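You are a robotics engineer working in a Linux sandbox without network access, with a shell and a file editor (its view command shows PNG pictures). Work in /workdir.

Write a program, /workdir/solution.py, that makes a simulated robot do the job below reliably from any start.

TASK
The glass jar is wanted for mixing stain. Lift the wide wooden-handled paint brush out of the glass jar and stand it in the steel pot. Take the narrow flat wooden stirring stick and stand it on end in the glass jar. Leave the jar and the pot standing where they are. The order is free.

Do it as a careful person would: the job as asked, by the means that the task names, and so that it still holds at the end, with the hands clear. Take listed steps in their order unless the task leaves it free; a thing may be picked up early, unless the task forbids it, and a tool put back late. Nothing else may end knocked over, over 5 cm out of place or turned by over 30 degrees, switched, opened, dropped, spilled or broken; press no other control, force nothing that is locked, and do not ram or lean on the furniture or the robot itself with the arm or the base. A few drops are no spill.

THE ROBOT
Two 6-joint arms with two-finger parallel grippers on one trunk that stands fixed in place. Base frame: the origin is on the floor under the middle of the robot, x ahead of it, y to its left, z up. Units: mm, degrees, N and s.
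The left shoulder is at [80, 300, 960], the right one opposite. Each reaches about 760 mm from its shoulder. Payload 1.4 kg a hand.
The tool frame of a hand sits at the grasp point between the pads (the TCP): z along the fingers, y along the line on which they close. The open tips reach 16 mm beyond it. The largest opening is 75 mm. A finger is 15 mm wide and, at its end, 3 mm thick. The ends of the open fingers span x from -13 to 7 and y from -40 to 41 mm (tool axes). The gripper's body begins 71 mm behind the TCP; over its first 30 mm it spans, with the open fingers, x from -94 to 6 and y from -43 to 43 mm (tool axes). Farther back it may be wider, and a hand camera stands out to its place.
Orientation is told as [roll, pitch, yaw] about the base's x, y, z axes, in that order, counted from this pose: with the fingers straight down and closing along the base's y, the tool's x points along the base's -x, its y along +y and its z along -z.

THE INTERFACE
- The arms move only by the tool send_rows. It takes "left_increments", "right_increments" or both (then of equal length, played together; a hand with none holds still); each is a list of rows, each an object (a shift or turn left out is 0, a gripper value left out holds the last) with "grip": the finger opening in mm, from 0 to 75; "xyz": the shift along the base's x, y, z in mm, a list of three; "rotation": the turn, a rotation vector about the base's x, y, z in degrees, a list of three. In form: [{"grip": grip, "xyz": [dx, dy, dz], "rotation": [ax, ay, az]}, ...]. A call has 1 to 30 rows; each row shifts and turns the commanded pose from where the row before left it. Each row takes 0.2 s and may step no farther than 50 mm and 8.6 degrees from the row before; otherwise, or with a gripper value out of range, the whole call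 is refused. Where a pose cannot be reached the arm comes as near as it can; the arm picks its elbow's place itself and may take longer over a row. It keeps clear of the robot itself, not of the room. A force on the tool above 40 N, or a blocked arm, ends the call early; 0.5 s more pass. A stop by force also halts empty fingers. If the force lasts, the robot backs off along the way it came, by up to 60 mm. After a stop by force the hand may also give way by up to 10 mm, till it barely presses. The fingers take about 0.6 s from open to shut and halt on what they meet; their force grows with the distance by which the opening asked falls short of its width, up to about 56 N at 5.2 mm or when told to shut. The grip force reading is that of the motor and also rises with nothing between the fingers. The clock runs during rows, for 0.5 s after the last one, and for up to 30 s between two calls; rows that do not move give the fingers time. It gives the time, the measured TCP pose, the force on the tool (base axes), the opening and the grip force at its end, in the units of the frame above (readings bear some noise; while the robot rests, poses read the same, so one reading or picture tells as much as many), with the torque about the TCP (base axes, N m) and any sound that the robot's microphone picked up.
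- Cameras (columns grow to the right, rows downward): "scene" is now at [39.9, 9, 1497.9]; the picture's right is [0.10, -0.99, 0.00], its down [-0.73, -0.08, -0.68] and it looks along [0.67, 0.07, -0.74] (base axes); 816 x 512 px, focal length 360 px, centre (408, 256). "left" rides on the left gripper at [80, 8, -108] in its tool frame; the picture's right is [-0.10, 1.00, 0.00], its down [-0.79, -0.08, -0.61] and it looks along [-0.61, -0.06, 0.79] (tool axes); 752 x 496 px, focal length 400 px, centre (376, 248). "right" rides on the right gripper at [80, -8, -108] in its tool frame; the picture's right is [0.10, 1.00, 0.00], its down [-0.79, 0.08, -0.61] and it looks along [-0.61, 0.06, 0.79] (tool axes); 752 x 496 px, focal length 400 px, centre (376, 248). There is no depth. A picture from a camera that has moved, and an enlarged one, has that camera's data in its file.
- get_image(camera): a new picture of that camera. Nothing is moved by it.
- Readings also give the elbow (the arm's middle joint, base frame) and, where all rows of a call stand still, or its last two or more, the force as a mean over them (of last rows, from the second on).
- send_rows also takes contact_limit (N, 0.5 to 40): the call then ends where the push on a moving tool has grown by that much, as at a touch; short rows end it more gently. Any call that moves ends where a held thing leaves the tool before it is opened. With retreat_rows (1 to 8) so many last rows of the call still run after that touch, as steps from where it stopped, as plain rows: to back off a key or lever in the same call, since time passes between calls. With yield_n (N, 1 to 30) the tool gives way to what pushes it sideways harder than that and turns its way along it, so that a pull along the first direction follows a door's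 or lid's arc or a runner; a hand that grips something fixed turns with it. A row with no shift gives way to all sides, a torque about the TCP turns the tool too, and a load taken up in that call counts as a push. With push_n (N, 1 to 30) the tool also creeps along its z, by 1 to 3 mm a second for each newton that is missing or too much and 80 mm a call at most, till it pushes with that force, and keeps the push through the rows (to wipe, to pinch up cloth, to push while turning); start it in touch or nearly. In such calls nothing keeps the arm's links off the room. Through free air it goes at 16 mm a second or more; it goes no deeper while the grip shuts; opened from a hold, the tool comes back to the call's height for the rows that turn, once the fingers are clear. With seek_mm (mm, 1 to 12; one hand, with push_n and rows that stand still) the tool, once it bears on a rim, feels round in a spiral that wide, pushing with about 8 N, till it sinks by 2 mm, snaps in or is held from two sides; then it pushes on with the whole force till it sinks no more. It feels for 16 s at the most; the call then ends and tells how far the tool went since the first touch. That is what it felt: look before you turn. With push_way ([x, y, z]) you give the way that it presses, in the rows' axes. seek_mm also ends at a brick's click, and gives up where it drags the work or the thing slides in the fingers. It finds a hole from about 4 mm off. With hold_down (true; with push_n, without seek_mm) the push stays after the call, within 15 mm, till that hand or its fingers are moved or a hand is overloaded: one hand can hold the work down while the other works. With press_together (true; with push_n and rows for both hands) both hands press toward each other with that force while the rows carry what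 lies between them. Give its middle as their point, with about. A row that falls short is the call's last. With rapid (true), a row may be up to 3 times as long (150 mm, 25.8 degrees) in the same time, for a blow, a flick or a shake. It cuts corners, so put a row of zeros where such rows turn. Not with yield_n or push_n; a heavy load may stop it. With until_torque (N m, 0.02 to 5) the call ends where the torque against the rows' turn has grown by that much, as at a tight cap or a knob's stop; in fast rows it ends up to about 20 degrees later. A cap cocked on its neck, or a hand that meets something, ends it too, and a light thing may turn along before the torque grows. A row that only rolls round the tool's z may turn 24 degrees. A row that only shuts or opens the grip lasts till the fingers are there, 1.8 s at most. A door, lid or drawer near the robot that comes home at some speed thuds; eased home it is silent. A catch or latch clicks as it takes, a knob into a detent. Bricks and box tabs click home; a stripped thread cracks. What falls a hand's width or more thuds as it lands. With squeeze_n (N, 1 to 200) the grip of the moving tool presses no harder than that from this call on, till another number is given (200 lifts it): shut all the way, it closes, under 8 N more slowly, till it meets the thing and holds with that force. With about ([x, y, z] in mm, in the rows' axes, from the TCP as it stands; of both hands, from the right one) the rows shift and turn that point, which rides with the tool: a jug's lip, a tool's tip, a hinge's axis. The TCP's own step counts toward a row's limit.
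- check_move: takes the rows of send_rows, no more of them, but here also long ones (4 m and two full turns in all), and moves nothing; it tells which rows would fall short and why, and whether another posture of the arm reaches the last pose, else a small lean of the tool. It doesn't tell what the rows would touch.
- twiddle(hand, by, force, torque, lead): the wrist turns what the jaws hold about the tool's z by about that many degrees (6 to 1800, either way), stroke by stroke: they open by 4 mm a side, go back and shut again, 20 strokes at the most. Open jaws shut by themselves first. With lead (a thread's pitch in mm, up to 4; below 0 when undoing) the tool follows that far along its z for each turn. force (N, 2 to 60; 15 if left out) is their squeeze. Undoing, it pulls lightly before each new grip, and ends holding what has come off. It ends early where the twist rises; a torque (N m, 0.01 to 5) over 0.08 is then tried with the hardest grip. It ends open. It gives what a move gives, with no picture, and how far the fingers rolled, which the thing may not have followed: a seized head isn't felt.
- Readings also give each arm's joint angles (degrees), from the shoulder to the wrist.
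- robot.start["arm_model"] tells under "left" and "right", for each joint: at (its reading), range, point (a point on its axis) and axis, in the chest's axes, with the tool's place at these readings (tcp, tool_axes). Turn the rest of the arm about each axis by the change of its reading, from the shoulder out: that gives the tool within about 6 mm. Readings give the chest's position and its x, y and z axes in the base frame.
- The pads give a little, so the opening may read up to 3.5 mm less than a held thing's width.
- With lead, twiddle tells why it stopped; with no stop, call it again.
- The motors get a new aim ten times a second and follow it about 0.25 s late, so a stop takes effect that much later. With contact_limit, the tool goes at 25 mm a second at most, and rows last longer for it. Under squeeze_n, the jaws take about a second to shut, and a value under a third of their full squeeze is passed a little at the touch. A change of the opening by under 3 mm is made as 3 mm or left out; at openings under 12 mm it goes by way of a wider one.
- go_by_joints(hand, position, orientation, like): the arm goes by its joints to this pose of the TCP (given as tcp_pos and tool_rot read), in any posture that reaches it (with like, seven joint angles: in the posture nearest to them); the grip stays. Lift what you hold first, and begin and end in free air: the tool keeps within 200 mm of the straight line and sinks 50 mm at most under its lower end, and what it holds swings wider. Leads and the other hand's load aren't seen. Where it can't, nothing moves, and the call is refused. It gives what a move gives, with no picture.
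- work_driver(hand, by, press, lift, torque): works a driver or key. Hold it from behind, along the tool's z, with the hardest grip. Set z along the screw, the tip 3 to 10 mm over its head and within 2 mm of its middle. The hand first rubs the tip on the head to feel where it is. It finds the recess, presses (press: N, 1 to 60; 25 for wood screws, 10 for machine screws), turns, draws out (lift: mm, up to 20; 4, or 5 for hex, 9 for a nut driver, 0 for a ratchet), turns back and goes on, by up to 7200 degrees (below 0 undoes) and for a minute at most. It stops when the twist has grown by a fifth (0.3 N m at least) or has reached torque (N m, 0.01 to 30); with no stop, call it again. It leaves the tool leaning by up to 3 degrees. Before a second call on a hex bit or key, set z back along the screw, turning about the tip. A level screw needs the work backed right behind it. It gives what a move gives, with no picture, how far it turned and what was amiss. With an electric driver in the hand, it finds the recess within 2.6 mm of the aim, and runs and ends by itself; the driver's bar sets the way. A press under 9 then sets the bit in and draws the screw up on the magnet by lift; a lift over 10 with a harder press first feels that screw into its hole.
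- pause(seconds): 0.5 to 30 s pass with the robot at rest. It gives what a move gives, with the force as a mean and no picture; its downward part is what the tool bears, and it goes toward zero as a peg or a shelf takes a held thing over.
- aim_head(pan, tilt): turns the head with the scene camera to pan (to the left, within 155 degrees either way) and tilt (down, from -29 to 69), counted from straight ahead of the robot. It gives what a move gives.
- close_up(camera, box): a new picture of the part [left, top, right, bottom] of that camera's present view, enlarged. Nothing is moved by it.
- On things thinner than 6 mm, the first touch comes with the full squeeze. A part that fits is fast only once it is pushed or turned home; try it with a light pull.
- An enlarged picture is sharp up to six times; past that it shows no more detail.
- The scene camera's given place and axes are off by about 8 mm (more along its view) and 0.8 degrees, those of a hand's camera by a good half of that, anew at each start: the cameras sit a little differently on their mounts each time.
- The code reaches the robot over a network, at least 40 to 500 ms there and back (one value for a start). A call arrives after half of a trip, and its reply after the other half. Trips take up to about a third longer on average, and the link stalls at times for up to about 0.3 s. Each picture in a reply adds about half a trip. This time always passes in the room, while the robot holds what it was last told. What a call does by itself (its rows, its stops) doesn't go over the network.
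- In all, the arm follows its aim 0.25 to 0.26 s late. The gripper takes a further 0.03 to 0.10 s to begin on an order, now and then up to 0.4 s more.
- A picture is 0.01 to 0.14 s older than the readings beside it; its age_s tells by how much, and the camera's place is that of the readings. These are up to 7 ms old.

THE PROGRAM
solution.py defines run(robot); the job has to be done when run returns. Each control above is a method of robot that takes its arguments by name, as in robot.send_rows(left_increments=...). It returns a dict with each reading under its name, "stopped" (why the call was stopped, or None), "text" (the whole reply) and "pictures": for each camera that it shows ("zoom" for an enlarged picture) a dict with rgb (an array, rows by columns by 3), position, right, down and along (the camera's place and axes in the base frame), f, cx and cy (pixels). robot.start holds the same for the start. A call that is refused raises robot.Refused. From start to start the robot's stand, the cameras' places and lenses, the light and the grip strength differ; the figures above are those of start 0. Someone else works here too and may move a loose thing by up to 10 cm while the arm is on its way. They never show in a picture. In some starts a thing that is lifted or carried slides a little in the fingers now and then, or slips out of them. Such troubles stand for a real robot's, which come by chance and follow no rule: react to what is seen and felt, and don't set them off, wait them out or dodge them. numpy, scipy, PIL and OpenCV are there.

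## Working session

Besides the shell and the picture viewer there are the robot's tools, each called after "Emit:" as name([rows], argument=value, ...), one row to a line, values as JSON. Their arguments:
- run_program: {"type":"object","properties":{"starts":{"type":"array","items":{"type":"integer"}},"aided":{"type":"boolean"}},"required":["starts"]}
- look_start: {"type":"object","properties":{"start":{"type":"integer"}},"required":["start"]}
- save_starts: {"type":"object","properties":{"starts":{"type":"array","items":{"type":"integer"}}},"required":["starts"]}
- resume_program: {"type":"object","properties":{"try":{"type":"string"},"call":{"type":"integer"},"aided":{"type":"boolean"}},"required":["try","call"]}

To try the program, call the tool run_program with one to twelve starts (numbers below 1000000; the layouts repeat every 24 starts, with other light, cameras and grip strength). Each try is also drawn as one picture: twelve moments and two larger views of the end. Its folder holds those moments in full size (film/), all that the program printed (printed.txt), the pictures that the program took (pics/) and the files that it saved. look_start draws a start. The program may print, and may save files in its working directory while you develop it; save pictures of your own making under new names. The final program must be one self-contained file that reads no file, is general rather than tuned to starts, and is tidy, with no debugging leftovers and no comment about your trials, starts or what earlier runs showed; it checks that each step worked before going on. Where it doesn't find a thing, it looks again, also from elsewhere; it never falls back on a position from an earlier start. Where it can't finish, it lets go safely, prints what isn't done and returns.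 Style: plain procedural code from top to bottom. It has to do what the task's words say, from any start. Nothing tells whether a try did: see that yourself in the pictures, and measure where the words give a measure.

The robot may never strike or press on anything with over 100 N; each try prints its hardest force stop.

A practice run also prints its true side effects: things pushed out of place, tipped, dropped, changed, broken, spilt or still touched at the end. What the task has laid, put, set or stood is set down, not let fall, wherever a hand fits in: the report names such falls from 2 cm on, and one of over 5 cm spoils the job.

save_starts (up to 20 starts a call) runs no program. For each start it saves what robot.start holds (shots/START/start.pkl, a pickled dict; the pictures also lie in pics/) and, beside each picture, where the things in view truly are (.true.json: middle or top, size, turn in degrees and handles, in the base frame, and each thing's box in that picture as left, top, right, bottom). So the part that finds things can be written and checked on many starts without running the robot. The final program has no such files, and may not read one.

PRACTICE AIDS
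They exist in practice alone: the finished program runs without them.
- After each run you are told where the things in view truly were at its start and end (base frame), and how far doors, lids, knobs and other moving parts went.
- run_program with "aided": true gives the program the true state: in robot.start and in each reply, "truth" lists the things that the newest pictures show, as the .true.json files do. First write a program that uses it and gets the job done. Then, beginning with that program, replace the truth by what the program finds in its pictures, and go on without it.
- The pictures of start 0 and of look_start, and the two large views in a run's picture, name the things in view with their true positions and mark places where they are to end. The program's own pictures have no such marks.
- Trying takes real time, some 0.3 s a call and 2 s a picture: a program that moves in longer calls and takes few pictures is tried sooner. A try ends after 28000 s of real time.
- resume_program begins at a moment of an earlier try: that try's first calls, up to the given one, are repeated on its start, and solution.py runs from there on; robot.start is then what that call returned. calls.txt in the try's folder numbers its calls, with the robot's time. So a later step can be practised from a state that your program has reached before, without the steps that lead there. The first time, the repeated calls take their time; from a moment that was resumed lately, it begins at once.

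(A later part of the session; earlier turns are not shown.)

```bash
cd /workdir && ls && cat build.sh && wc -l vis.py ctl.py wrap.py && cat ctl.py
```

```text
aided0.py
brief.py
build.sh
calib.py
calib2.py
ctl.py
ctl_v1.py
dbg.py
kin.py
m.png
m0.png
m1.png
main.py
mont.py
pics
q.py
rect.py
runs
short.sh
shots
show.py
solution.py
start0
sum.sh
t1.py
t2.py
t3.py
t4.py
tab.py
vis.py
wrap.py
cd /workdir; cat vis.py ctl.py > main.py
if [ "$1" = final ]; then cp main.py solution.py; else cat main.py wrap.py > solution.py; fi
python3 -c "import ast;ast.parse(open('solution.py').read())"
  269 vis.py
  490 ctl.py
   63 wrap.py
  822 total


class Setback(Exception):
    """A step did not work out."""


# ---------------------------------------------------------------- moving

def note(state, reply):
    state["readings"].update({key: value for key, value in reply.items() if key != "pictures"})
    return reply


def tool_pose(state, hand):
    readings = state["readings"]
    axes = Rotation.from_euler("xyz", readings[hand + "_tool_rot"], degrees=True).as_matrix()
    return np.array(readings[hand + "_tcp_pos"], float), axes * [-1, 1, -1]


def opening(state, hand):
    return state["readings"][hand + "_gripper_width"]


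def outward(hand, point):
    """The level direction from a hand's shoulder to a point."""
    return level(point - [60, 300 * SIDE[hand], 0])


def level(direction):
    return unit(direction * [1, 1, 0])


def across(axis, heading):
    """Tool axes for holding a rod with this axis, the fingers pointing as near to heading as they can."""
    along = unit(heading - axis * (heading @ axis))
    return np.stack([-axis, np.cross(axis, along), along], -1)


def leaning(heading, degrees):
    """The upright direction, leaned back from heading."""
    return np.cos(np.radians(degrees)) * UP - np.sin(np.radians(degrees)) * heading


def rotation_between(start, end):
    return Rotation.from_matrix(end @ start.T).as_rotvec(degrees=True)


def send(robot, state, hand, rows):
    reply = note(state, robot.send_rows(**{hand + "_increments": rows}))
    if reply["stopped"]:
        raise Setback(reply["stopped"])
    return "out of reach" not in reply["text"]


def move(robot, state, hand, target, axes, point=(0, 0, 0), step=25, passes=1, within=3):
    """Takes a point that rides with the tool straight to target while the tool turns to axes.

    The joints are soft, so further passes make up what is still missing. Gives the distance that is left.
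    """
    for done in range(passes + 1):
        tcp, now = tool_pose(state, hand)
        shift, rotation = target - tcp - now @ point, rotation_between(now, axes)
        distance, angle = np.linalg.norm(shift), np.linalg.norm(rotation)
        if done == passes or (done and distance < within and angle < 2):
            break
        swing = np.radians(angle) * np.linalg.norm(point)
        count = int(min(max((distance + swing) / step, angle / 5) + 2.5, 30))
        shares = np.minimum(np.minimum(np.arange(1, count + 1), np.arange(count, 0, -1)), 2.0)
        shares /= shares.sum()
        progress = np.r_[0, np.cumsum(shares)][:, None]
        shifts = np.diff(progress * shift - turn(progress * rotation) @ now @ point, axis=0)
        rows = [{"xyz": xyz.tolist(), "rotation": (share * rotation).tolist()} for xyz, share in zip(shifts, shares)]
        if not send(robot, state, hand, rows):
            tcp, now = tool_pose(state, hand)
            return np.linalg.norm(target - tcp - now @ point)
    return distance


def can_reach(robot, state, hand, poses):
    rows, (tcp, now) = [], tool_pose(state, hand)
    for target, axes in poses:
        rows.append({"xyz": (target - tcp).tolist(), "rotation": rotation_between(now, axes).tolist()})
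        tcp, now = target, axes
    return "every row is in reach" in robot.check_move(**{hand + "_increments": rows})["text"]


def set_grip(robot, state, hand, width, squeeze=200):
    note(state, robot.send_rows(**{hand + "_increments": [{"grip": width}] * 2}, squeeze_n=squeeze))


def let_go(robot, state, hand):
    """Opens a hand by degrees, so that what it held settles without a kick."""
    for squeeze in (8, 2):
        set_grip(robot, state, hand, 0, squeeze)
    set_grip(robot, state, hand, opening(state, hand) + 3.2, 2)
    set_grip(robot, state, hand, 75)


def lane(state):
    """The distance ahead at which a hand or a rod passes in front of both vessels and what leans in them."""
    return min(state["jar"][0], state["pot"][0]) - 150


def rest(robot, state, hand):
    """Draws an empty hand back and takes it to its own side."""
    tcp, axes = tool_pose(state, hand)
    home = np.array([400, 300 * SIDE[hand], 1080])
    if np.linalg.norm(tcp - home) < 40:
        return
    move(robot, state, hand, tcp - 70 * level(axes[:, 2]) + 20 * UP, axes, step=18)
    tcp = tool_pose(state, hand)[0]
    front = np.array([min(tcp[0], lane(state)), tcp[1], max(tcp[2], home[2])])
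    move(robot, state, hand, front, across(UP, unit(outward(hand, front) + AHEAD)))
    move(robot, state, hand, home, across(UP, AHEAD), step=35)


# ---------------------------------------------------------------- looking

def aim_head(robot, state, pan, tilt):
    note(state, robot.aim_head(pan=pan, tilt=tilt))
    picture = robot.get_image(camera="scene")["pictures"]["scene"]
    state["head"] = dict(picture, axes=np.array([picture["right"], picture["down"], picture["along"]], float))


def head_view(robot, state, centre, radius):
    """An enlarged picture that shows this many mm above and below a point."""
    head = state["head"]
    size = np.array(head["rgb"].shape[1::-1])
    half = np.minimum(size / size[1] * radius * head["f"] / np.linalg.norm(centre - head["position"]), size / 2)
    middle = np.clip(project(head, centre), half, size - half)
    box = [int(round(edge)) for edge in (*(middle - half), *(middle + half))]
    view = make_view(robot.close_up(camera="scene", box=box)["pictures"]["zoom"])
    view["position"] = view["position"] + state["head_shift"]
    return view


def hand_view(robot, state, hand):
    """A picture of a hand's camera, in that hand's tool axes."""
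    view = in_tool_axes(make_view(robot.get_image(camera=hand)["pictures"][hand]), *tool_pose(state, hand))
    view["position"], view["axes"] = state["mount"].get(hand, (view["position"], view["axes"]))
    return view


def calibrate_hand(robot, state, hand):
    """Finds where a hand's camera sits from where it sees the open fingers."""
    view = hand_view(robot, state, hand)
    shift, share = fit_fingers(view, opening(state, hand))
    if share > 0.7:
        state["mount"][hand] = view["position"] + shift, view["axes"]


def find_vessels(robot, state):
    """Searches the bench for the pot and the jar, from several directions of the head if need be."""
    for pan, middle in ((0, [590, 20]), (6, [560, 160]), (-6, [560, -160]), (3, [680, 0]), (-3, [470, 0])):
        aim_head(robot, state, pan, 43)
        middle = np.array([*middle, BENCH_Z])
        wide = head_view(robot, state, middle + 50 * UP, 210)
        found = []
        for vessel in (POT, JAR):
            taken = found[0] if found else None
            rough = fit_vessel(wide, vessel, middle, [90, 150, 0.1], taken)[0]
            view = head_view(robot, state, rough + 110 * UP, 150)
            base, share = fit_vessel(view, vessel, rough, [8, 8, 6], taken)
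            if share < VESSEL_MATCH:
                break
            found.append(base)
        if len(found) == 2:
            rise = (BENCH_Z - np.mean(found, 0)[2]) * UP
            state["head_shift"] = state["head_shift"] + rise
            state["pot"], state["jar"] = (np.r_[base[:2], BENCH_Z] for base in found)
            return
    raise Setback("the jar and the pot are not both to be seen")


def look_at_vessel(robot, state, vessel):
    """Measures a vessel's place anew, searching round about if it is not where it was. Gives the picture."""
    name = vessel["name"]
    other = state["pot" if vessel is JAR else "jar"]
    for attempt in range(2):
        view = head_view(robot, state, state[name] + 125 * UP, 150)
        base, share = fit_vessel(view, vessel, state[name], [6, 6, 0.1], other)
        if share > VESSEL_MATCH:
            state[name] = base
            return view
        if not attempt:
            wide = head_view(robot, state, state[name] + 60 * UP, 210)
            base, share = fit_vessel(wide, vessel, state[name], [70, 70, 0.1], other)
            if share > VESSEL_MATCH:
                state[name] = base
    raise Setback(f"the {name} is not to be seen")


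def look_into(robot, state, rod, vessel):
    """The pose of a rod if it stands in this vessel, else None."""
    view = look_at_vessel(robot, state, vessel)
    foot, axes, share = fit_standing(view, rod, vessel, state[vessel["name"]])
    return (foot, axes) if share > rod["match"] else None


# ---------------------------------------------------------------- holding

def look_at_hold(robot, state, hold):
    """Measures how a rod sits in the fingers now; it may have slid, swung or rolled over."""
    hand, rod = hold["hand"], hold["rod"]
    if opening(state, hand) < EMPTY:
        raise Setback(f"the {rod['name']} is not in the fingers")
    view = hand_view(robot, state, hand)
    foot, axes = hold["seen"]
    guesses = [axes]
    if abs(opening(state, hand) - hold["width"]) > 4:
        guesses.append(axes @ turn([0, 0, 90]))
    foot, axes, share = max((fit_held(view, rod, foot, guess) for guess in guesses), key=lambda result: result[2])
    if share > HOLD_MATCH:
        hold["seen"] = foot, axes
    elif opening(state, hand) < 1:
        raise Setback(f"the {rod['name']} is not in the fingers")
    hold["width"] = opening(state, hand)


def held_pose(hold):
    """Foot and axes of a held rod in the tool's axes as the arm reads them."""
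    foot, axes = hold["seen"]
    return hold["twist"] @ foot + hold["offset"], hold["twist"] @ axes


def held_in_room(state, hold):
    tcp, tool = tool_pose(state, hold["hand"])
    foot, axes = held_pose(hold)
    return tcp + tool @ foot, tool @ axes


def carrying_axes(hand, axes, target, lean):
    """Tool axes that make a rod, which has these axes in the tool, lean toward the shoulder by lean."""
    heading = outward(hand, target)
    return across(leaning(heading, lean), heading) @ across(axes[:, 2], UP).T


def carry(robot, state, hold, target, lean=0.0, **how):
    """Takes a held rod's foot straight to target."""
    foot, axes = held_pose(hold)
    return move(robot, state, hold["hand"], target, carrying_axes(hold["hand"], axes, target, lean), foot, **how)


def clearance(state, tcp, tool, free):
    """The room round an open hand at this pose. A vessel other than the free one counts as tall and wide."""
    centres = tcp + HAND_BALLS[:, :3] @ tool.T
    gaps = [centres[:, 2] - BENCH_Z]
    for vessel in (JAR, POT):
        radius, height = (36, vessel["length"]) if vessel is free else (50, 220)
        offset = centres - state[vessel["name"]]
        beside, above = np.linalg.norm(offset[:, :2], axis=1) - radius, offset[:, 2] - height
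        gaps.append(np.hypot(np.maximum(beside, 0), np.maximum(above, 0)))
    return (np.min(gaps, 0) - HAND_BALLS[:, 3]).min()


def choose_grasp(robot, state, hand, rod, vessel, foot, axes):
    """Tool axes for taking a standing rod: across its width or its faces, clear of both vessels and in reach."""
    point = foot + rod["grip"] * axes[:, 2]
    clear = np.r_[state[vessel["name"]][:2], CARRY_Z]
    options = []
    for swing in range(-60, 61, 3):
        square = across(axes[:, 2], turn(swing * UP) @ outward(hand, point))
        askew = np.degrees(np.arccos(min(abs(square[:, 2] @ axes[:, 1]), 1)))
        for pitch in (0, -8, 8, -16, 16):
            tool = square @ turn([0, pitch, 0])
            way = [point - APPROACH * level(tool[:, 2]), point + DEPTH * tool[:, 2]]
            if min(clearance(state, tcp, tool, vessel) for tcp in way) > 12:
                options.append((min(askew, 100 - askew) + 0.1 * abs(swing) + 0.3 * abs(pitch), tool, way))
    for _, tool, way in sorted(options, key=lambda option: option[0])[:40]:
        raised = carrying_axes(hand, tool.T @ axes, clear, LIFT_LEAN)
        poses = [(tcp, tool) for tcp in way] + [(clear - raised @ tool.T @ (foot - way[1]), raised)]
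        if can_reach(robot, state, hand, poses):
            return tool
    return None


def take(robot, state, hand, rod, tool, foot, axes):
    """Closes a hand on a standing rod, guided by the hand's camera. Gives the hold."""
    wanted = tool.T @ axes
    before = foot + rod["grip"] * axes[:, 2] - APPROACH * level(tool[:, 2])
    front = np.array([min(before[0], lane(state)), before[1], max(before[2], 1050)])
    move(robot, state, hand, front, across(UP, unit(tool[:, 2] + outward(hand, front))), step=35)
    move(robot, state, hand, before, tool, passes=2, within=6)

    tcp, tool = tool_pose(state, hand)
    seen, spread, gap = (tool.T @ (foot - tcp), tool.T @ axes), ([16, 18, 20], [6, 4, 4]), 30
    for attempt in range(8):
        view = hand_view(robot, state, hand)
        *seen, share = fit_near(view, rod, *seen, rod["grip"], *spread, span=(rod["grip"] - 90, 1000))
        if share < APPROACH_MATCH:
            raise Setback(f"the {hand} hand's camera does not find the {rod['name']}")
        miss = seen[0] + rod["grip"] * seen[1][:, 2] + DEPTH * UP
        askew = rotation_between(wanted, seen[1])
        slack = 1 + 0.25 * max(attempt - 3, 0)
        if (np.abs(miss) < slack * np.array([6, 2.5, 5])).all() and np.linalg.norm(askew) < slack * 5:
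            break
        tcp, tool = tool_pose(state, hand)
        aligned = tool @ turn(askew * (1 if gap else 0.6))
        place = tcp + tool @ (miss - DEPTH * UP)
        move(robot, state, hand, place + (DEPTH - gap) * aligned[:, 2], aligned, step=12, passes=3, within=2)
        moved, turned = tool_pose(state, hand)
        seen = turned.T @ (tcp + tool @ seen[0] - moved), turned.T @ tool @ seen[1]
        spread, gap = ([5, 5, 7], [4, 2.5, 2.5]), 0
    else:
        raise Setback(f"the {hand} hand does not settle round the {rod['name']}")

    tcp, tool = tool_pose(state, hand)
    twist = tool.T @ axes @ seen[1].T
    offset = tool.T @ (foot - tcp) - twist @ seen[0]
    across_width = abs(seen[1][1, 0]) > 0.7
    set_grip(robot, state, hand, 0)
    return dict(hand=hand, rod=rod, seen=seen, twist=twist, offset=offset, width=rod["widths"][0 if across_width else 1])


def lift_clear(robot, state, hold, over):
    """Raises a held rod until its foot is above both rims, allowing for what it slides on the way."""
    for _ in range(4):
        look_at_hold(robot, state, hold)
        if held_in_room(state, hold)[0][2] > CARRY_Z - 12:
            return
        carry(robot, state, hold, np.r_[over[:2], CARRY_Z], LIFT_LEAN, step=14, passes=2, within=8)
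    raise Setback(f"the {hold['rod']['name']} does not come clear")


def wait_aside(robot, state, hold):
    """Carries a rod to its hand's own side, past the front of whichever vessel is on the way."""
    foot, side = held_in_room(state, hold)[0], SIDE[hold["hand"]]
    x, y, _ = max(state["jar"], state["pot"], key=lambda base: side * base[1])
    detour = [[x - 80, y - 80 * side], [x - 80, y + 80 * side]] if side * (y - foot[1]) > 50 else []
    for place in detour + [[x - 30, y + 190 * side]]:
        carry(robot, state, hold, np.r_[place, CARRY_Z], lean=5)
    look_at_hold(robot, state, hold)


def centre_over(robot, state, hold, vessel):
    """Brings a held rod's foot over the middle of a vessel, by the head camera."""
    rod, spread = hold["rod"], [12, 12, 3]
    for attempt in range(7):
        look_at_hold(robot, state, hold)
        view = look_at_vessel(robot, state, vessel)
        foot, axes = held_in_room(state, hold)
        found, _, share = fit_near(view, rod, foot, axes, 0, spread, [4, 4, 8], span=(0, rod["grip"] - 45))
        if share < rod["match"]:
            raise Setback(f"the head camera does not find the held {rod['name']}")
        hold["offset"] = hold["offset"] + tool_pose(state, hold["hand"])[1].T @ (found - foot)
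        base = state[vessel["name"]]
        if np.linalg.norm((base - found)[:2]) < 4 + max(attempt - 2, 0):
            return
        above = max(found[2], base[2] + vessel["length"] + 22)
        carry(robot, state, hold, np.r_[base[:2], above], step=12, passes=2, within=2.5)
        spread = [7, 7, 1]
    raise Setback(f"the {rod['name']} does not settle over the {vessel['name']}")


def lower(robot, state, hold, vessel):
    """Lowers a rod into a vessel step by step until the arm no longer follows, then takes the pressure off.

    On the way a rod that cannot stand by itself goes over to the near wall and leans toward it.
    Gives the foot's height over the vessel's floor.
    """
    hand, rod = hold["hand"], hold["rod"]
    floor, rim = state[vessel["name"]] + FLOOR * UP, vessel["length"] - FLOOR
    height = held_in_room(state, hold)[0][2] - floor[2]
    lag, under_way = 0.0, False
    while height + grip_height(hold["seen"]) > rim + 14:
        step = 14 if height > 24 else 4
        if step > 4:
            share = np.clip((rim - 10 - height) / (rim - 55), 0, 1)
            place = floor + (height - step) * UP - share * rod["to_wall"] * outward(hand, floor)
            carry(robot, state, hold, place, share * rod["lean"], step=10)
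        else:
            send(robot, state, hand, [{"xyz": [0, 0, -step / 2]}] * 2)
        progress = height - (held_in_room(state, hold)[0][2] - floor[2])
        height -= progress
        under_way = under_way or progress > 0.6 * step
        lag = 0.0 if progress > 0.6 * step else lag + step - progress
        if lag > step + (5 if under_way else 20):
            break
    send(robot, state, hand, [{"xyz": [0, 0, lag / 2]}] * 2)
    return height


def put(robot, state, hold, vessel):
    """Stands a held rod on a vessel's floor and lets go."""
    hand, name = hold["hand"], vessel["name"]
    carry(robot, state, hold, np.r_[state[name][:2], CARRY_Z], passes=2, within=6)
    centre_over(robot, state, hold, vessel)
    height = lower(robot, state, hold, vessel)
    if height > 45:
        to_rim = vessel["length"] - FLOOR - height
        if abs(to_rim) < 25:
            hold["offset"] = hold["offset"] + tool_pose(state, hand)[1].T @ (to_rim * UP)
        raise Setback(f"the {hold['rod']['name']} does not go down into the {name}")
    let_go(robot, state, hand)


# ---------------------------------------------------------------- the job

def other_job(state, job):
    return next(other for other in state["jobs"] if other is not job)


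def locate(robot, state, job):
    """Looks which vessel a rod stands in, if any. Gives its pose there."""
    taken = other_job(state, job)["stands"]
    for vessel in sorted((JAR, POT), key=lambda vessel: vessel is not job["stands"]):
        pose = None if vessel is taken else look_into(robot, state, job["rod"], vessel)
        if pose is not None:
            job["stands"], job["done"] = vessel, vessel is job["goal"]
            return pose
    job["stands"] = None
    raise Setback(f"the {job['rod']['name']} stands in neither vessel")


def fetch(robot, state, job, pose):
    """Lifts a rod out of the vessel it stands in, by choice with the hand on its goal's side."""
    rod, vessel, other = job["rod"], job["stands"], other_job(state, job)
    toward_goal = state[job["goal"]["name"]][1] - state[vessel["name"]][1]
    for hand in sorted(SIDE, key=lambda hand: -SIDE[hand] * toward_goal):
        busy = other["hold"] and other["hold"]["hand"] == hand
        tool = None if busy else choose_grasp(robot, state, hand, rod, vessel, *pose)
        if tool is not None:
            job["hold"] = take(robot, state, hand, rod, tool, *pose)
            lift_clear(robot, state, job["hold"], state[vessel["name"]])
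            job["stands"] = None
            return
    raise Setback(f"no free hand can get at the {rod['name']}")


def regroup(robot, state):
    """Takes both hands to their own sides, with whatever they still hold, and finds the vessels anew."""
    note(state, robot.pause(seconds=0.5))
    for hand in SIDE:
        job = next((job for job in state["jobs"] if job["hold"] and job["hold"]["hand"] == hand), None)
        if job and opening(state, hand) > EMPTY:
            lift_clear(robot, state, job["hold"], held_in_room(state, job["hold"])[0])
            job["stands"] = None
            wait_aside(robot, state, job["hold"])
            continue
        if job:
            job["hold"] = None
        if opening(state, hand) < 70:
            set_grip(robot, state, hand, 75)
        rest(robot, state, hand)
    find_vessels(robot, state)


def next_job(state):
    """A held rod whose goal is free comes first, then a rod in the wrong vessel, then one that has fallen."""
    def rank(job):
        if job["hold"]:
            return 4 if other_job(state, job)["stands"] is job["goal"] else job["rod"] is STICK
        return 2 if job["stands"] else 3

    return min((job for job in state["jobs"] if not job["done"]), key=rank, default=None)


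def advance(robot, state, job):
    """Does the next step of a job."""
    if job["hold"]:
        hand = job["hold"]["hand"]
        put(robot, state, job["hold"], job["goal"])
        job["hold"], job["stands"] = None, job["goal"]
        rest(robot, state, hand)
    pose = locate(robot, state, job)
    if not job["done"]:
        fetch(robot, state, job, pose)
        if other_job(state, job)["stands"] is job["goal"]:
            wait_aside(robot, state, job["hold"])


def run(robot):
    jobs = [dict(rod=STICK, stands=POT, goal=JAR, hold=None, done=False),
            dict(rod=BRUSH, stands=JAR, goal=POT, hold=None, done=False)]
    state = dict(jobs=jobs, readings={}, mount={}, head_shift=np.zeros(3))
    note(state, robot.start)
    for hand in SIDE:
        calibrate_hand(robot, state, hand)
        tcp, axes = tool_pose(state, hand)
        move(robot, state, hand, tcp + 75 * UP, turn([0, -10, 0]) @ axes)
        move(robot, state, hand, np.array([400, 300 * SIDE[hand], 1080]), across(UP, AHEAD))
    for _ in range(ATTEMPTS):
        try:
            regroup(robot, state)
            while (job := next_job(state)) is not None:
                advance(robot, state, job)
            break
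        except (Setback, robot.Refused) as setback:
            print("setback:", setback)
    print("done:", [job["done"] for job in jobs])
```

```bash
cd /workdir && cat vis.py
```

```text
import cv2
import numpy as np
from scipy.spatial.transform import Rotation

BENCH_Z = 850.0
FLOOR = 4.0
UP = np.array([0.0, 0.0, 1.0])
AHEAD = np.array([1.0, 0.0, 0.0])
SIDE = {"left": 1, "right": -1}
CARRY_Z = BENCH_Z + 160
DEPTH = 7.0
EMPTY = 0.6
RING_PIECES = 24
VESSEL_MATCH, APPROACH_MATCH, HOLD_MATCH = 0.5, 0.5, 0.4
APPROACH = 75.0
LIFT_LEAN = 14.0
ATTEMPTS = 8
HAND_BALLS = np.array([[-3, 40, 0, 16], [-3, -40, 0, 16], [-17, 42, -45, 28], [-17, -42, -45, 28],
                       [-44, 0, -110, 62], [-44, 0, -190, 62], [40, 0, -108, 20], [80, 0, -108, 28]])

# Sections: height over the foot, half width, half thickness, roundness (1 square, 2 round).
BRUSH = dict(name="brush", length=210.0, rings=(0, 2, 3, 7), wood=(76, 195), grip=152.0, lean=0.0, to_wall=0.0, match=0.52, widths=(20, 10), sections=np.array([
    [0, 19.1, 5.9, 1.3], [44, 19.1, 7.0, 1.15], [44.1, 20.0, 8.0, 1.2], [72.5, 20.0, 8.0, 1.2],
    [72.6, 18.7, 7.0, 1.55], [99, 8.0, 6.0, 1.6], [160.5, 10.8, 5.8, 1.65], [210, 5.5, 4.6, 1.55]]))
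STICK = dict(name="stick", length=250.0, rings=(0, 1), wood=(-1, 251), grip=195.0, lean=5.0, to_wall=16.0, match=0.38, widths=(22, 2), sections=np.array([
    [0, 12.0, 2.0, 1.02], [250, 12.0, 2.0, 1.02]]))
JAR = dict(name="jar", length=110.0, rings=(0, 1), wood=(0, 0), sections=np.array([
    [0, 33.5, 33.5, 2], [110, 35.3, 35.3, 2]]))
POT = dict(name="pot", length=130.0, rings=(0, 1), wood=(0, 0), sections=np.array([
    [0, 32.9, 32.9, 2], [130, 33.6, 33.6, 2]]))

# Corners of one finger in tool axes, with its pad at y = 0, and the edges between them (from, to, pieces).
FINGER = np.array([[5, 0, 15.5], [-8, 0, 13.7], [-45.8, 0, -41.8], [11.8, 0, -60.1],
                   [7.3, 1.6, 12.9], [7.7, 6.2, -14.3], [8.1, 21.5, -52]])
FINGER_EDGES = ((0, 1, 4), (1, 2, 8), (0, 3, 8), (0, 4, 3), (4, 5, 8), (5, 6, 8))


def unit(v):
    return v / (np.linalg.norm(v, axis=-1, keepdims=True) + 1e-12)


def turn(degrees):
    return Rotation.from_rotvec(degrees, degrees=True).as_matrix()


def make_view(picture):
    """Adds to a picture the colour and edge maps that outlines are matched against."""
    view = dict(picture)
    view["axes"] = np.array([picture["right"], picture["down"], picture["along"]], float)
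    rgb = cv2.GaussianBlur(picture["rgb"].astype(np.float32), (0, 0), 0.9)
    red, green, blue = np.moveaxis(np.log(rgb + 10), -1, 0)
    colour = np.dstack([(red + green + blue) / 3, red - blue, green - (red + blue) / 2])
    weighted = colour * np.float32([0.8, 1.5, 1.5])
    gx = cv2.Sobel(weighted, cv2.CV_32F, 1, 0, scale=1 / 8)
    gy = cv2.Sobel(weighted, cv2.CV_32F, 0, 1, scale=1 / 8)
    view["edges"] = np.dstack([(gx * gx).sum(-1), (gx * gy).sum(-1), (gy * gy).sum(-1)])
    warm, green = colour[..., 1], colour[..., 2] - 0.14 * colour[..., 1]
    warm, green = warm - min(np.percentile(warm, 10), 0.15), green - np.median(green[warm <= np.median(warm)])
    view["wood"] = np.clip((warm - 0.25) / 0.22, 0, 1) * np.clip(2 - np.abs(green) / 0.08, 0, 1)
    return view


def project(view, points):
    local = (points - view["position"]) @ view["axes"].T
    return local[..., :2] / np.maximum(local[..., 2:], 5) * view["f"] + [view["cx"], view["cy"]]


def sample(image, pixels):
    grid = (pixels.reshape(len(pixels), -1, 2) - 0.5).astype(np.float32)
    values = cv2.remap(image, grid, None, cv2.INTER_LINEAR, borderValue=0)
    return values.reshape(pixels.shape[:-1] + image.shape[2:])


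def edge_strength(edges, normal):
    """How much more the colour changes across a line than along it."""
    xx, xy, yy = np.moveaxis(edges, -1, 0)
    across = xx * normal[..., 0] ** 2 + 2 * xy * normal[..., 0] * normal[..., 1] + yy * normal[..., 1] ** 2
    return np.maximum(np.sqrt(np.abs(across)) - 1.5 * np.sqrt(np.abs(xx + yy - across)), 0)


def outline(shape, eye, foot, axes, span=(0, 1000)):
    """Short pieces of a thing's outline as seen from eye, for many poses at once.

    Gives their ends (poses, pieces, 2, xyz), with the thing on their left, how much each
    counts and whether it borders on wood (both poses, pieces).
    """
    table, (wood_from, wood_to) = shape["sections"], shape["wood"]
    eye = np.einsum("nij,ni->nj", axes, eye - foot)
    low, high = max(span[0], 0), min(span[1], shape["length"])
    heights = np.linspace(low + 2, high - 2, 25)[:, None] + [-0.5, 0.5]
    a, b, q = (np.interp(heights, table[:, 0], table[:, k]) for k in (1, 2, 3))
    side = unit(np.stack([-eye[:, 1], eye[:, 0]], -1))[:, None, None]
    u, v = np.abs(a * side[..., 0]) + 1e-6, np.abs(b * side[..., 1]) + 1e-6
    reach = (u ** q + v ** q) ** (1 / q)
    right = np.stack([a * np.sign(side[..., 0]) * (u / reach) ** (q - 1),
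                      b * np.sign(side[..., 1]) * (v / reach) ** (q - 1), heights + 0 * u], -1)
    pieces = [right, right[:, :, ::-1] * [-1, -1, 1]]
    weights = [np.tile(1.0 * (np.abs(a[:, 1] - a[:, 0]) < 0.5), (len(eye), 2))]
    wooden = [np.tile((heights[:, 0] > wood_from) & (heights[:, 0] < wood_to), (len(eye), 2))]
    for z, a, b, q in table[list(shape["rings"])]:
        if not low <= z <= high:
            continue
        angles = np.radians((np.arange(RING_PIECES)[:, None] + 0.5) * 360 / RING_PIECES + [-1, 1])
        ring = np.stack([np.cos(angles), np.sin(angles)], -1)
        power = q / (q - 1)
        ring = ring / (np.abs(ring) ** power).sum(-1, keepdims=True) ** (1 / power) * [a, b]
        step = ring[:, 1] - ring[:, 0]
        facing = np.einsum("npk,pk->np", eye[:, None, :2] - ring[:, 0], step[:, ::-1] * [1, -1]) > 0
        above = (eye[:, 2] > z)[:, None]
        end_seen = np.where(above, z == shape["length"], z == 0)
        weights.append((facing | end_seen) * np.minimum(2 * np.linalg.norm(step, axis=-1), 1))
        wooden.append(facing & (wood_from < z < wood_to))
        ring = np.concatenate([ring, np.full((RING_PIECES, 2, 1), z)], -1)
        pieces.append(np.broadcast_to(ring if z == 0 else ring[:, ::-1], (len(eye), RING_PIECES, 2, 3)))
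    pieces = np.concatenate(pieces, 1)
    world = (pieces.reshape(len(eye), -1, 3) @ axes.transpose(0, 2, 1) + foot[:, None]).reshape(pieces.shape)
    return world, np.concatenate(weights, 1), np.concatenate(wooden, 1)


def finger_outline(opening):
    """Pieces of both fingers' outlines in tool axes."""
    pieces = []
    for start, end, count in FINGER_EDGES:
        shares = (np.arange(count)[:, None, None] + [[0.45], [0.55]]) / count
        pieces.append(FINGER[start] + shares * (FINGER[end] - FINGER[start]) + [0, opening / 2, 0])
    pieces = np.concatenate(pieces)
    return np.concatenate([pieces, pieces * [1, -1, 1]])


def in_picture(view, pieces):
    """Pixel places and outward normals of outline pieces."""
    ends = project(view, pieces)
    along = unit(ends[..., 1, :] - ends[..., 0, :])
    return ends.mean(-2), along[..., ::-1] * [-1, 1]


def support(view, places, normals, wooden, offsets):
    """How well the picture bears out an edge at these pixel offsets along each normal (0 to 1)."""
    normals = normals[..., None, :]
    pixels = places[..., None, :] + offsets[:, None] * normals
    strength = edge_strength(sample(view["edges"], pixels), normals)
    found = strength ** 2 / (strength ** 2 + 0.018 ** 2)
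    if wooden.any():
        inside = sample(view["wood"], pixels - 2.5 * normals)
        found = found * np.where(wooden[..., None], 0.1 + 0.9 * inside, 1)
    return found, strength


def fit(view, model, spread, tries=3000, keep=12):
    """Finds the parameters, each near 0 by about its spread, at which a model's outline meets the picture's edges.

    model(parameters) gives outline pieces, their weights and which of them border on wood.
    Gives the parameters and the share of the outline that the picture bears out.
    """
    spread = np.asarray(spread, float)
    height, width = view["wood"].shape

    def trace(x):
        pieces, weights, wooden = model(x * spread)
        places, normals = in_picture(view, pieces)
        seen = ((places > 3) & (places < [width - 3, height - 3])).all(-1)
        return places, normals, weights * seen, wooden

    def rate(x, offsets):
        places, normals, weights, wooden = trace(x)
        found = support(view, places, normals, wooden, offsets)[0].max(-1)
        share = (found * weights).sum(1) / np.maximum(weights.sum(1), 15)
        return share - 0.008 * (x ** 2).sum(1), share

    random = np.random.default_rng(0)
    x = random.normal(size=(tries, len(spread)))
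    x[0] = 0
    for scatter in (0.25, 0.1, 0):
        best = x[np.argsort(-rate(x, np.arange(-4.0, 5, 2))[0])[:5 * keep]]
        x = np.vstack([best, np.repeat(best, 12, 0) + scatter * random.normal(size=(12 * len(best), len(spread)))])
    x = best[::3][:keep] if tries > 1 else best[:1]
    count = len(spread)
    for window in (6, 5, 4, 3, 3, 2, 2, 1.5, 1.5, 1.2, 1.2):
        places, normals, weights, wooden = trace(x)
        moved = trace((x[:, None] + 1e-3 * np.eye(count)).reshape(-1, count))[0].reshape(len(x), count, -1, 2)
        slope = ((moved - places[:, None]) * normals[:, None]).sum(-1).transpose(0, 2, 1) / 1e-3
        offsets = np.arange(-2.5, 2.51, 0.25) * window
        found, strength = support(view, places, normals, wooden, offsets)
        near = np.exp(-0.5 * (offsets / window) ** 2)
        pull = found * (strength / (strength.max(-1, keepdims=True) + 1e-9)) ** 2 * near
        miss = (pull * offsets).sum(-1) / (pull.sum(-1) + 1e-6)
        weights = weights * pull.max(-1) / window ** 2
        normal = np.einsum("np,npi,npj->nij", weights, slope, slope) + np.eye(count)
        x = x + np.linalg.solve(normal, (np.einsum("np,npi,np->ni", weights, slope, miss) - x)[..., None])[..., 0]
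    merit, share = rate(x, np.array([-0.7, 0.7]))
    return x[merit.argmax()] * spread, share[merit.argmax()]


def fit_thing(view, shape, place, spread, span=(0, 1000), tries=3000):
    """Fits a thing whose foot and axes are place(parameters). Gives foot, axes and the match."""
    x, share = fit(view, lambda x: outline(shape, view["position"], *place(x), span), spread, tries)
    foot, axes = place(x[None])
    return foot[0], axes[0], share


def in_tool_axes(view, tcp, axes):
    return dict(view, position=(view["position"] - tcp) @ axes, axes=view["axes"] @ axes)


def fit_fingers(view, opening):
    """The shift of a hand camera, in tool axes, that puts the fingers where the picture shows them."""
    pieces = finger_outline(opening)

    def model(x):
        ones = np.ones((len(x), len(pieces)))
        return pieces - x[:, None, None], ones, ones < 0

    return fit(view, model, [6, 6, 7])


def fit_near(view, rod, foot, axes, pivot, shifts, turns, span=(0, 1000)):
    """Fits a rod near a given pose; it may shift, and turn about the point at the height pivot."""
    def place(x):
        turned = turn(x[:, 3:]) @ axes
        return foot + x[:, :3] + pivot * (axes[:, 2] - turned[:, :, 2]), turned

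    return fit_thing(view, rod, place, [*shifts, *turns], span, tries=6000)


def grip_height(pose):
    """How far above its foot the fingers meet a rod with this pose in tool axes."""
    foot, axes = pose
    return foot[0] / -axes[0, 2]


def fit_held(view, rod, foot, axes):
    """Fits a rod in the fingers, in tool axes. The stick looks alike all along, so its top end tells how far it slid."""
    height = grip_height((foot, axes))
    if rod is BRUSH:
        return fit_near(view, rod, foot, axes, height, [12, 1.5, 5], [5, 4, 2], (height - 100, 1000))
    foot, axes, share = fit_near(view, rod, foot, axes, height, [0.1, 1.5, 3], [5, 2, 2], (height - 100, height - 10))
    slides = np.arange(-6, max(rod["length"] - height, 5), 0.25)
    feet = foot - slides[:, None] * axes[:, 2]
    whole = outline(rod, view["position"], feet, np.tile(axes, (len(feet), 1, 1)))
    end, weights, wooden = (part[:, -RING_PIECES:] for part in whole)
    found = support(view, *in_picture(view, end), wooden & False, np.zeros(1))[0][..., 0]
    merit = (found * weights).sum(1) / weights.sum(1) - 0.004 * np.abs(slides)
    return (feet[merit.argmax()] if merit.max() > 0.3 else foot), axes, share


def fit_vessel(view, vessel, near, spread, taken=None):
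    """Fits an upright vessel near a place, but not at a place that is taken. Gives its foot and the match."""
    def model(x):
        feet = near + x
        pieces, weights, wooden = outline(vessel, view["position"], feet, np.tile(np.eye(3), (len(x), 1, 1)))
        if taken is not None:
            weights = weights * (np.linalg.norm((feet - taken)[:, :2], axis=1) > 55)[:, None]
        return pieces, weights, wooden

    shift, share = fit(view, model, spread, tries=int(600 + 0.8 * spread[0] * spread[1]))
    return near + shift, share


def fit_standing(view, rod, vessel, base):
    """Fits a rod that stands or leans, in any direction, in the vessel at base."""
    def place(x):
        foot = base + np.c_[x[:, :2], np.full(len(x), FLOOR)]
        axis = unit(np.c_[x[:, 2:4] - x[:, :2], np.full(len(x), vessel["length"] - FLOOR)])
        heading = np.radians(90 + x[:, 4])
        thickness = unit(np.cross(axis, np.c_[np.cos(heading), np.sin(heading), 0 * heading]))
        return foot, np.stack([np.cross(thickness, axis), thickness, axis], -1)

    span = (0 if vessel is JAR else 120, 1000)
    return fit_thing(view, rod, place, [13, 13, 18, 18, 40], span, tries=16000)
```

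```bash
cd /workdir && cat wrap.py && cat brief.py && cat sum.sh
```

```text
# ======== development wrapper
import pickle, sys, time, traceback
_LOG = open('log.txt', 'w'); _DATA = []; _S = {}; _FITS = []
def _log(*a): _LOG.write(' '.join(map(str, a)) + '\n'); _LOG.flush()
def _r(x, n=0): return np.round(np.array(x, float), n).astype(int if n == 0 else float).tolist()
def _stack():
    return '>'.join(f.name for f in traceback.extract_stack() if f.name in globals() and not f.name.startswith('_') and f.name not in ('run', 'fit', 'send', 'move', 'note'))
def _truth():
    o = ''
    for n in ('stain brush', 'stir stick'):
        if n in _S: t = _S[n]; o += f" {n.split()[1]} {_r(t['centre'])} y{t['yaw']:.0f} t{t['tilt']} f{t['foot_top_z'][0]:.0f}"
    for n in ('brush jar', 'stick pot'):
        if n in _S: o += f" {_r(_S[n]['centre'][:2])}"
    return o
class _Proxy:
    def __init__(s, robot):
        s.r = robot; s.Refused = robot.Refused; s.start = s.keep('start', {}, robot.start); s.n = 0
    def keep(s, name, kw, r):
        _S.update({k: v for k, v in r.items() if k not in ('pictures', 'truth')})
        for t in r.get('truth', []): _S[t['name']] = t
        for c, p in r.get('pictures', {}).items():
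            _DATA.append(dict(cam=c, pic={k: v for k, v in p.items() if k != 'rgb'}, state=dict(_S), where=_stack()))
        if name in ('send_rows', 'go_by_joints'):
            h = 'left' if 'left_increments' in kw or kw.get('hand') == 'left' else 'right'
            _log(f"#{s.n} {_S['t']} {_stack()} {h[0]} {_r(_S[h+'_tcp_pos'])} F{_r(_S[h+'_ft_force'])} w{_S[h+'_gripper_width']} |{_truth()}",
                 'STOP ' + r['stopped'] if r['stopped'] else '', *['REACH ' + l[-70:] for l in r['text'].split('\n') if 'out of reach' in l or 'sound' in l or 'heard' in l])
        if name == 'check_move': _log('CHECK', _stack(), r['text'][:260].replace('\n', ' '))
        return {k: v for k, v in r.items() if k != 'truth'}
    def __getattr__(s, name):
        def call(**kw):
            s.n += 1
            return s.keep(name, kw, getattr(s.r, name)(**kw))
        return call
_fit = fit
def fit(view, model, spread, *a, **k):
    t = time.process_time(); x, share = _fit(view, model, spread, *a, **k)
    _log(f"   fit{len(_FITS)} pic{len(_DATA)-1} {_stack()} {_r(x, 1)} {share:.2f} ({time.process_time()-t:.1f}s)")
    pieces, w, _ = model(x[None]); pl = in_picture(view, pieces)[0][0]
    _FITS.append(dict(pic=len(_DATA) - 1, where=_stack(), x=x, share=share, points=pl[w[0] > .05].astype(np.float32)))
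    return x, share
_print = print
def print(*a): _log('PRINT', *a); _print(*a)
_centre_over = centre_over
def centre_over(robot, state, hold, vessel):
    _centre_over(robot, state, hold, vessel)
    f, a = held_in_room(state, hold)
    _log('HOVER', hold['rod']['name'], 'est foot-base', _r(f - state[vessel['name']]), 'est mid-base', _r(f + a[:, 2] * hold['rod']['length'] / 2 - state[vessel['name']]), '|', _truth())
_look_at_hold = look_at_hold
def look_at_hold(robot, state, hold):
    _look_at_hold(robot, state, hold)
    f, a = hold['seen']; hgt = f[0] / -a[0, 2]
    _log('   HOLD', hold['rod']['name'], 'grip', _r(hgt), 'at', _r(f + hgt * a[:, 2]), 'axis', _r(np.degrees(a[1:, 2])), 'w', hold['width'], 'footz', _r(held_in_room(state, hold)[0][2]), '|', _truth())
_let_go = let_go
def let_go(robot, state, hand):
    _log('OPEN', hand, '|', _truth())
    _let_go(robot, state, hand)
_run = run
def run(robot):
    try: _run(_Proxy(robot))
    except Exception: _log(traceback.format_exc()); raise
    finally: pickle.dump(_DATA, open('data.pkl', 'wb')); pickle.dump(_FITS, open('fits.pkl', 'wb'))
import sys,glob,re
for d in sorted(glob.glob('runs/%s_start*'%sys.argv[1])):
    L=open(d+'/log.txt').read().split('\n')
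    holds=[re.match(r'\s+HOLD (\w)\w+ grip (\d+).* w ([\d.]+)',l) for l in L]
    h=' '.join(f"{m[1]}{m[2]}/{float(m[3]):.0f}" for m in holds if m)
    opens=[]
    for l in L:
        if l.startswith('OPEN'):
            opens.append(re.findall(r't(\d+) f(\d+)',l))
    last=[l for l in L if l.startswith('#')][-1]
    print(d[5:],h,'| open',[o[i%2] for i,o in enumerate(opens)],'| end',re.findall(r't(\d+) f(\d+)',last),'checks',sum(l.startswith('CHECK') for l in L))
    for l in L:
        if 'STOP' in l or 'REACH' in l or 'Error' in l or (l.startswith('PRINT') and 'True, True' not in l): print('    ',l[:260])
for d in runs/$1_start*; do echo "== $d"; grep "HOVER\|REACH\|STOP\|OPEN\|PRINT\|Error" $d/log.txt | sed 's/est mid-base[^|]*//' | cut -c1-${2:-170}; grep '^#' $d/log.txt | tail -1 | sed 's/.*|/END/'; done
```

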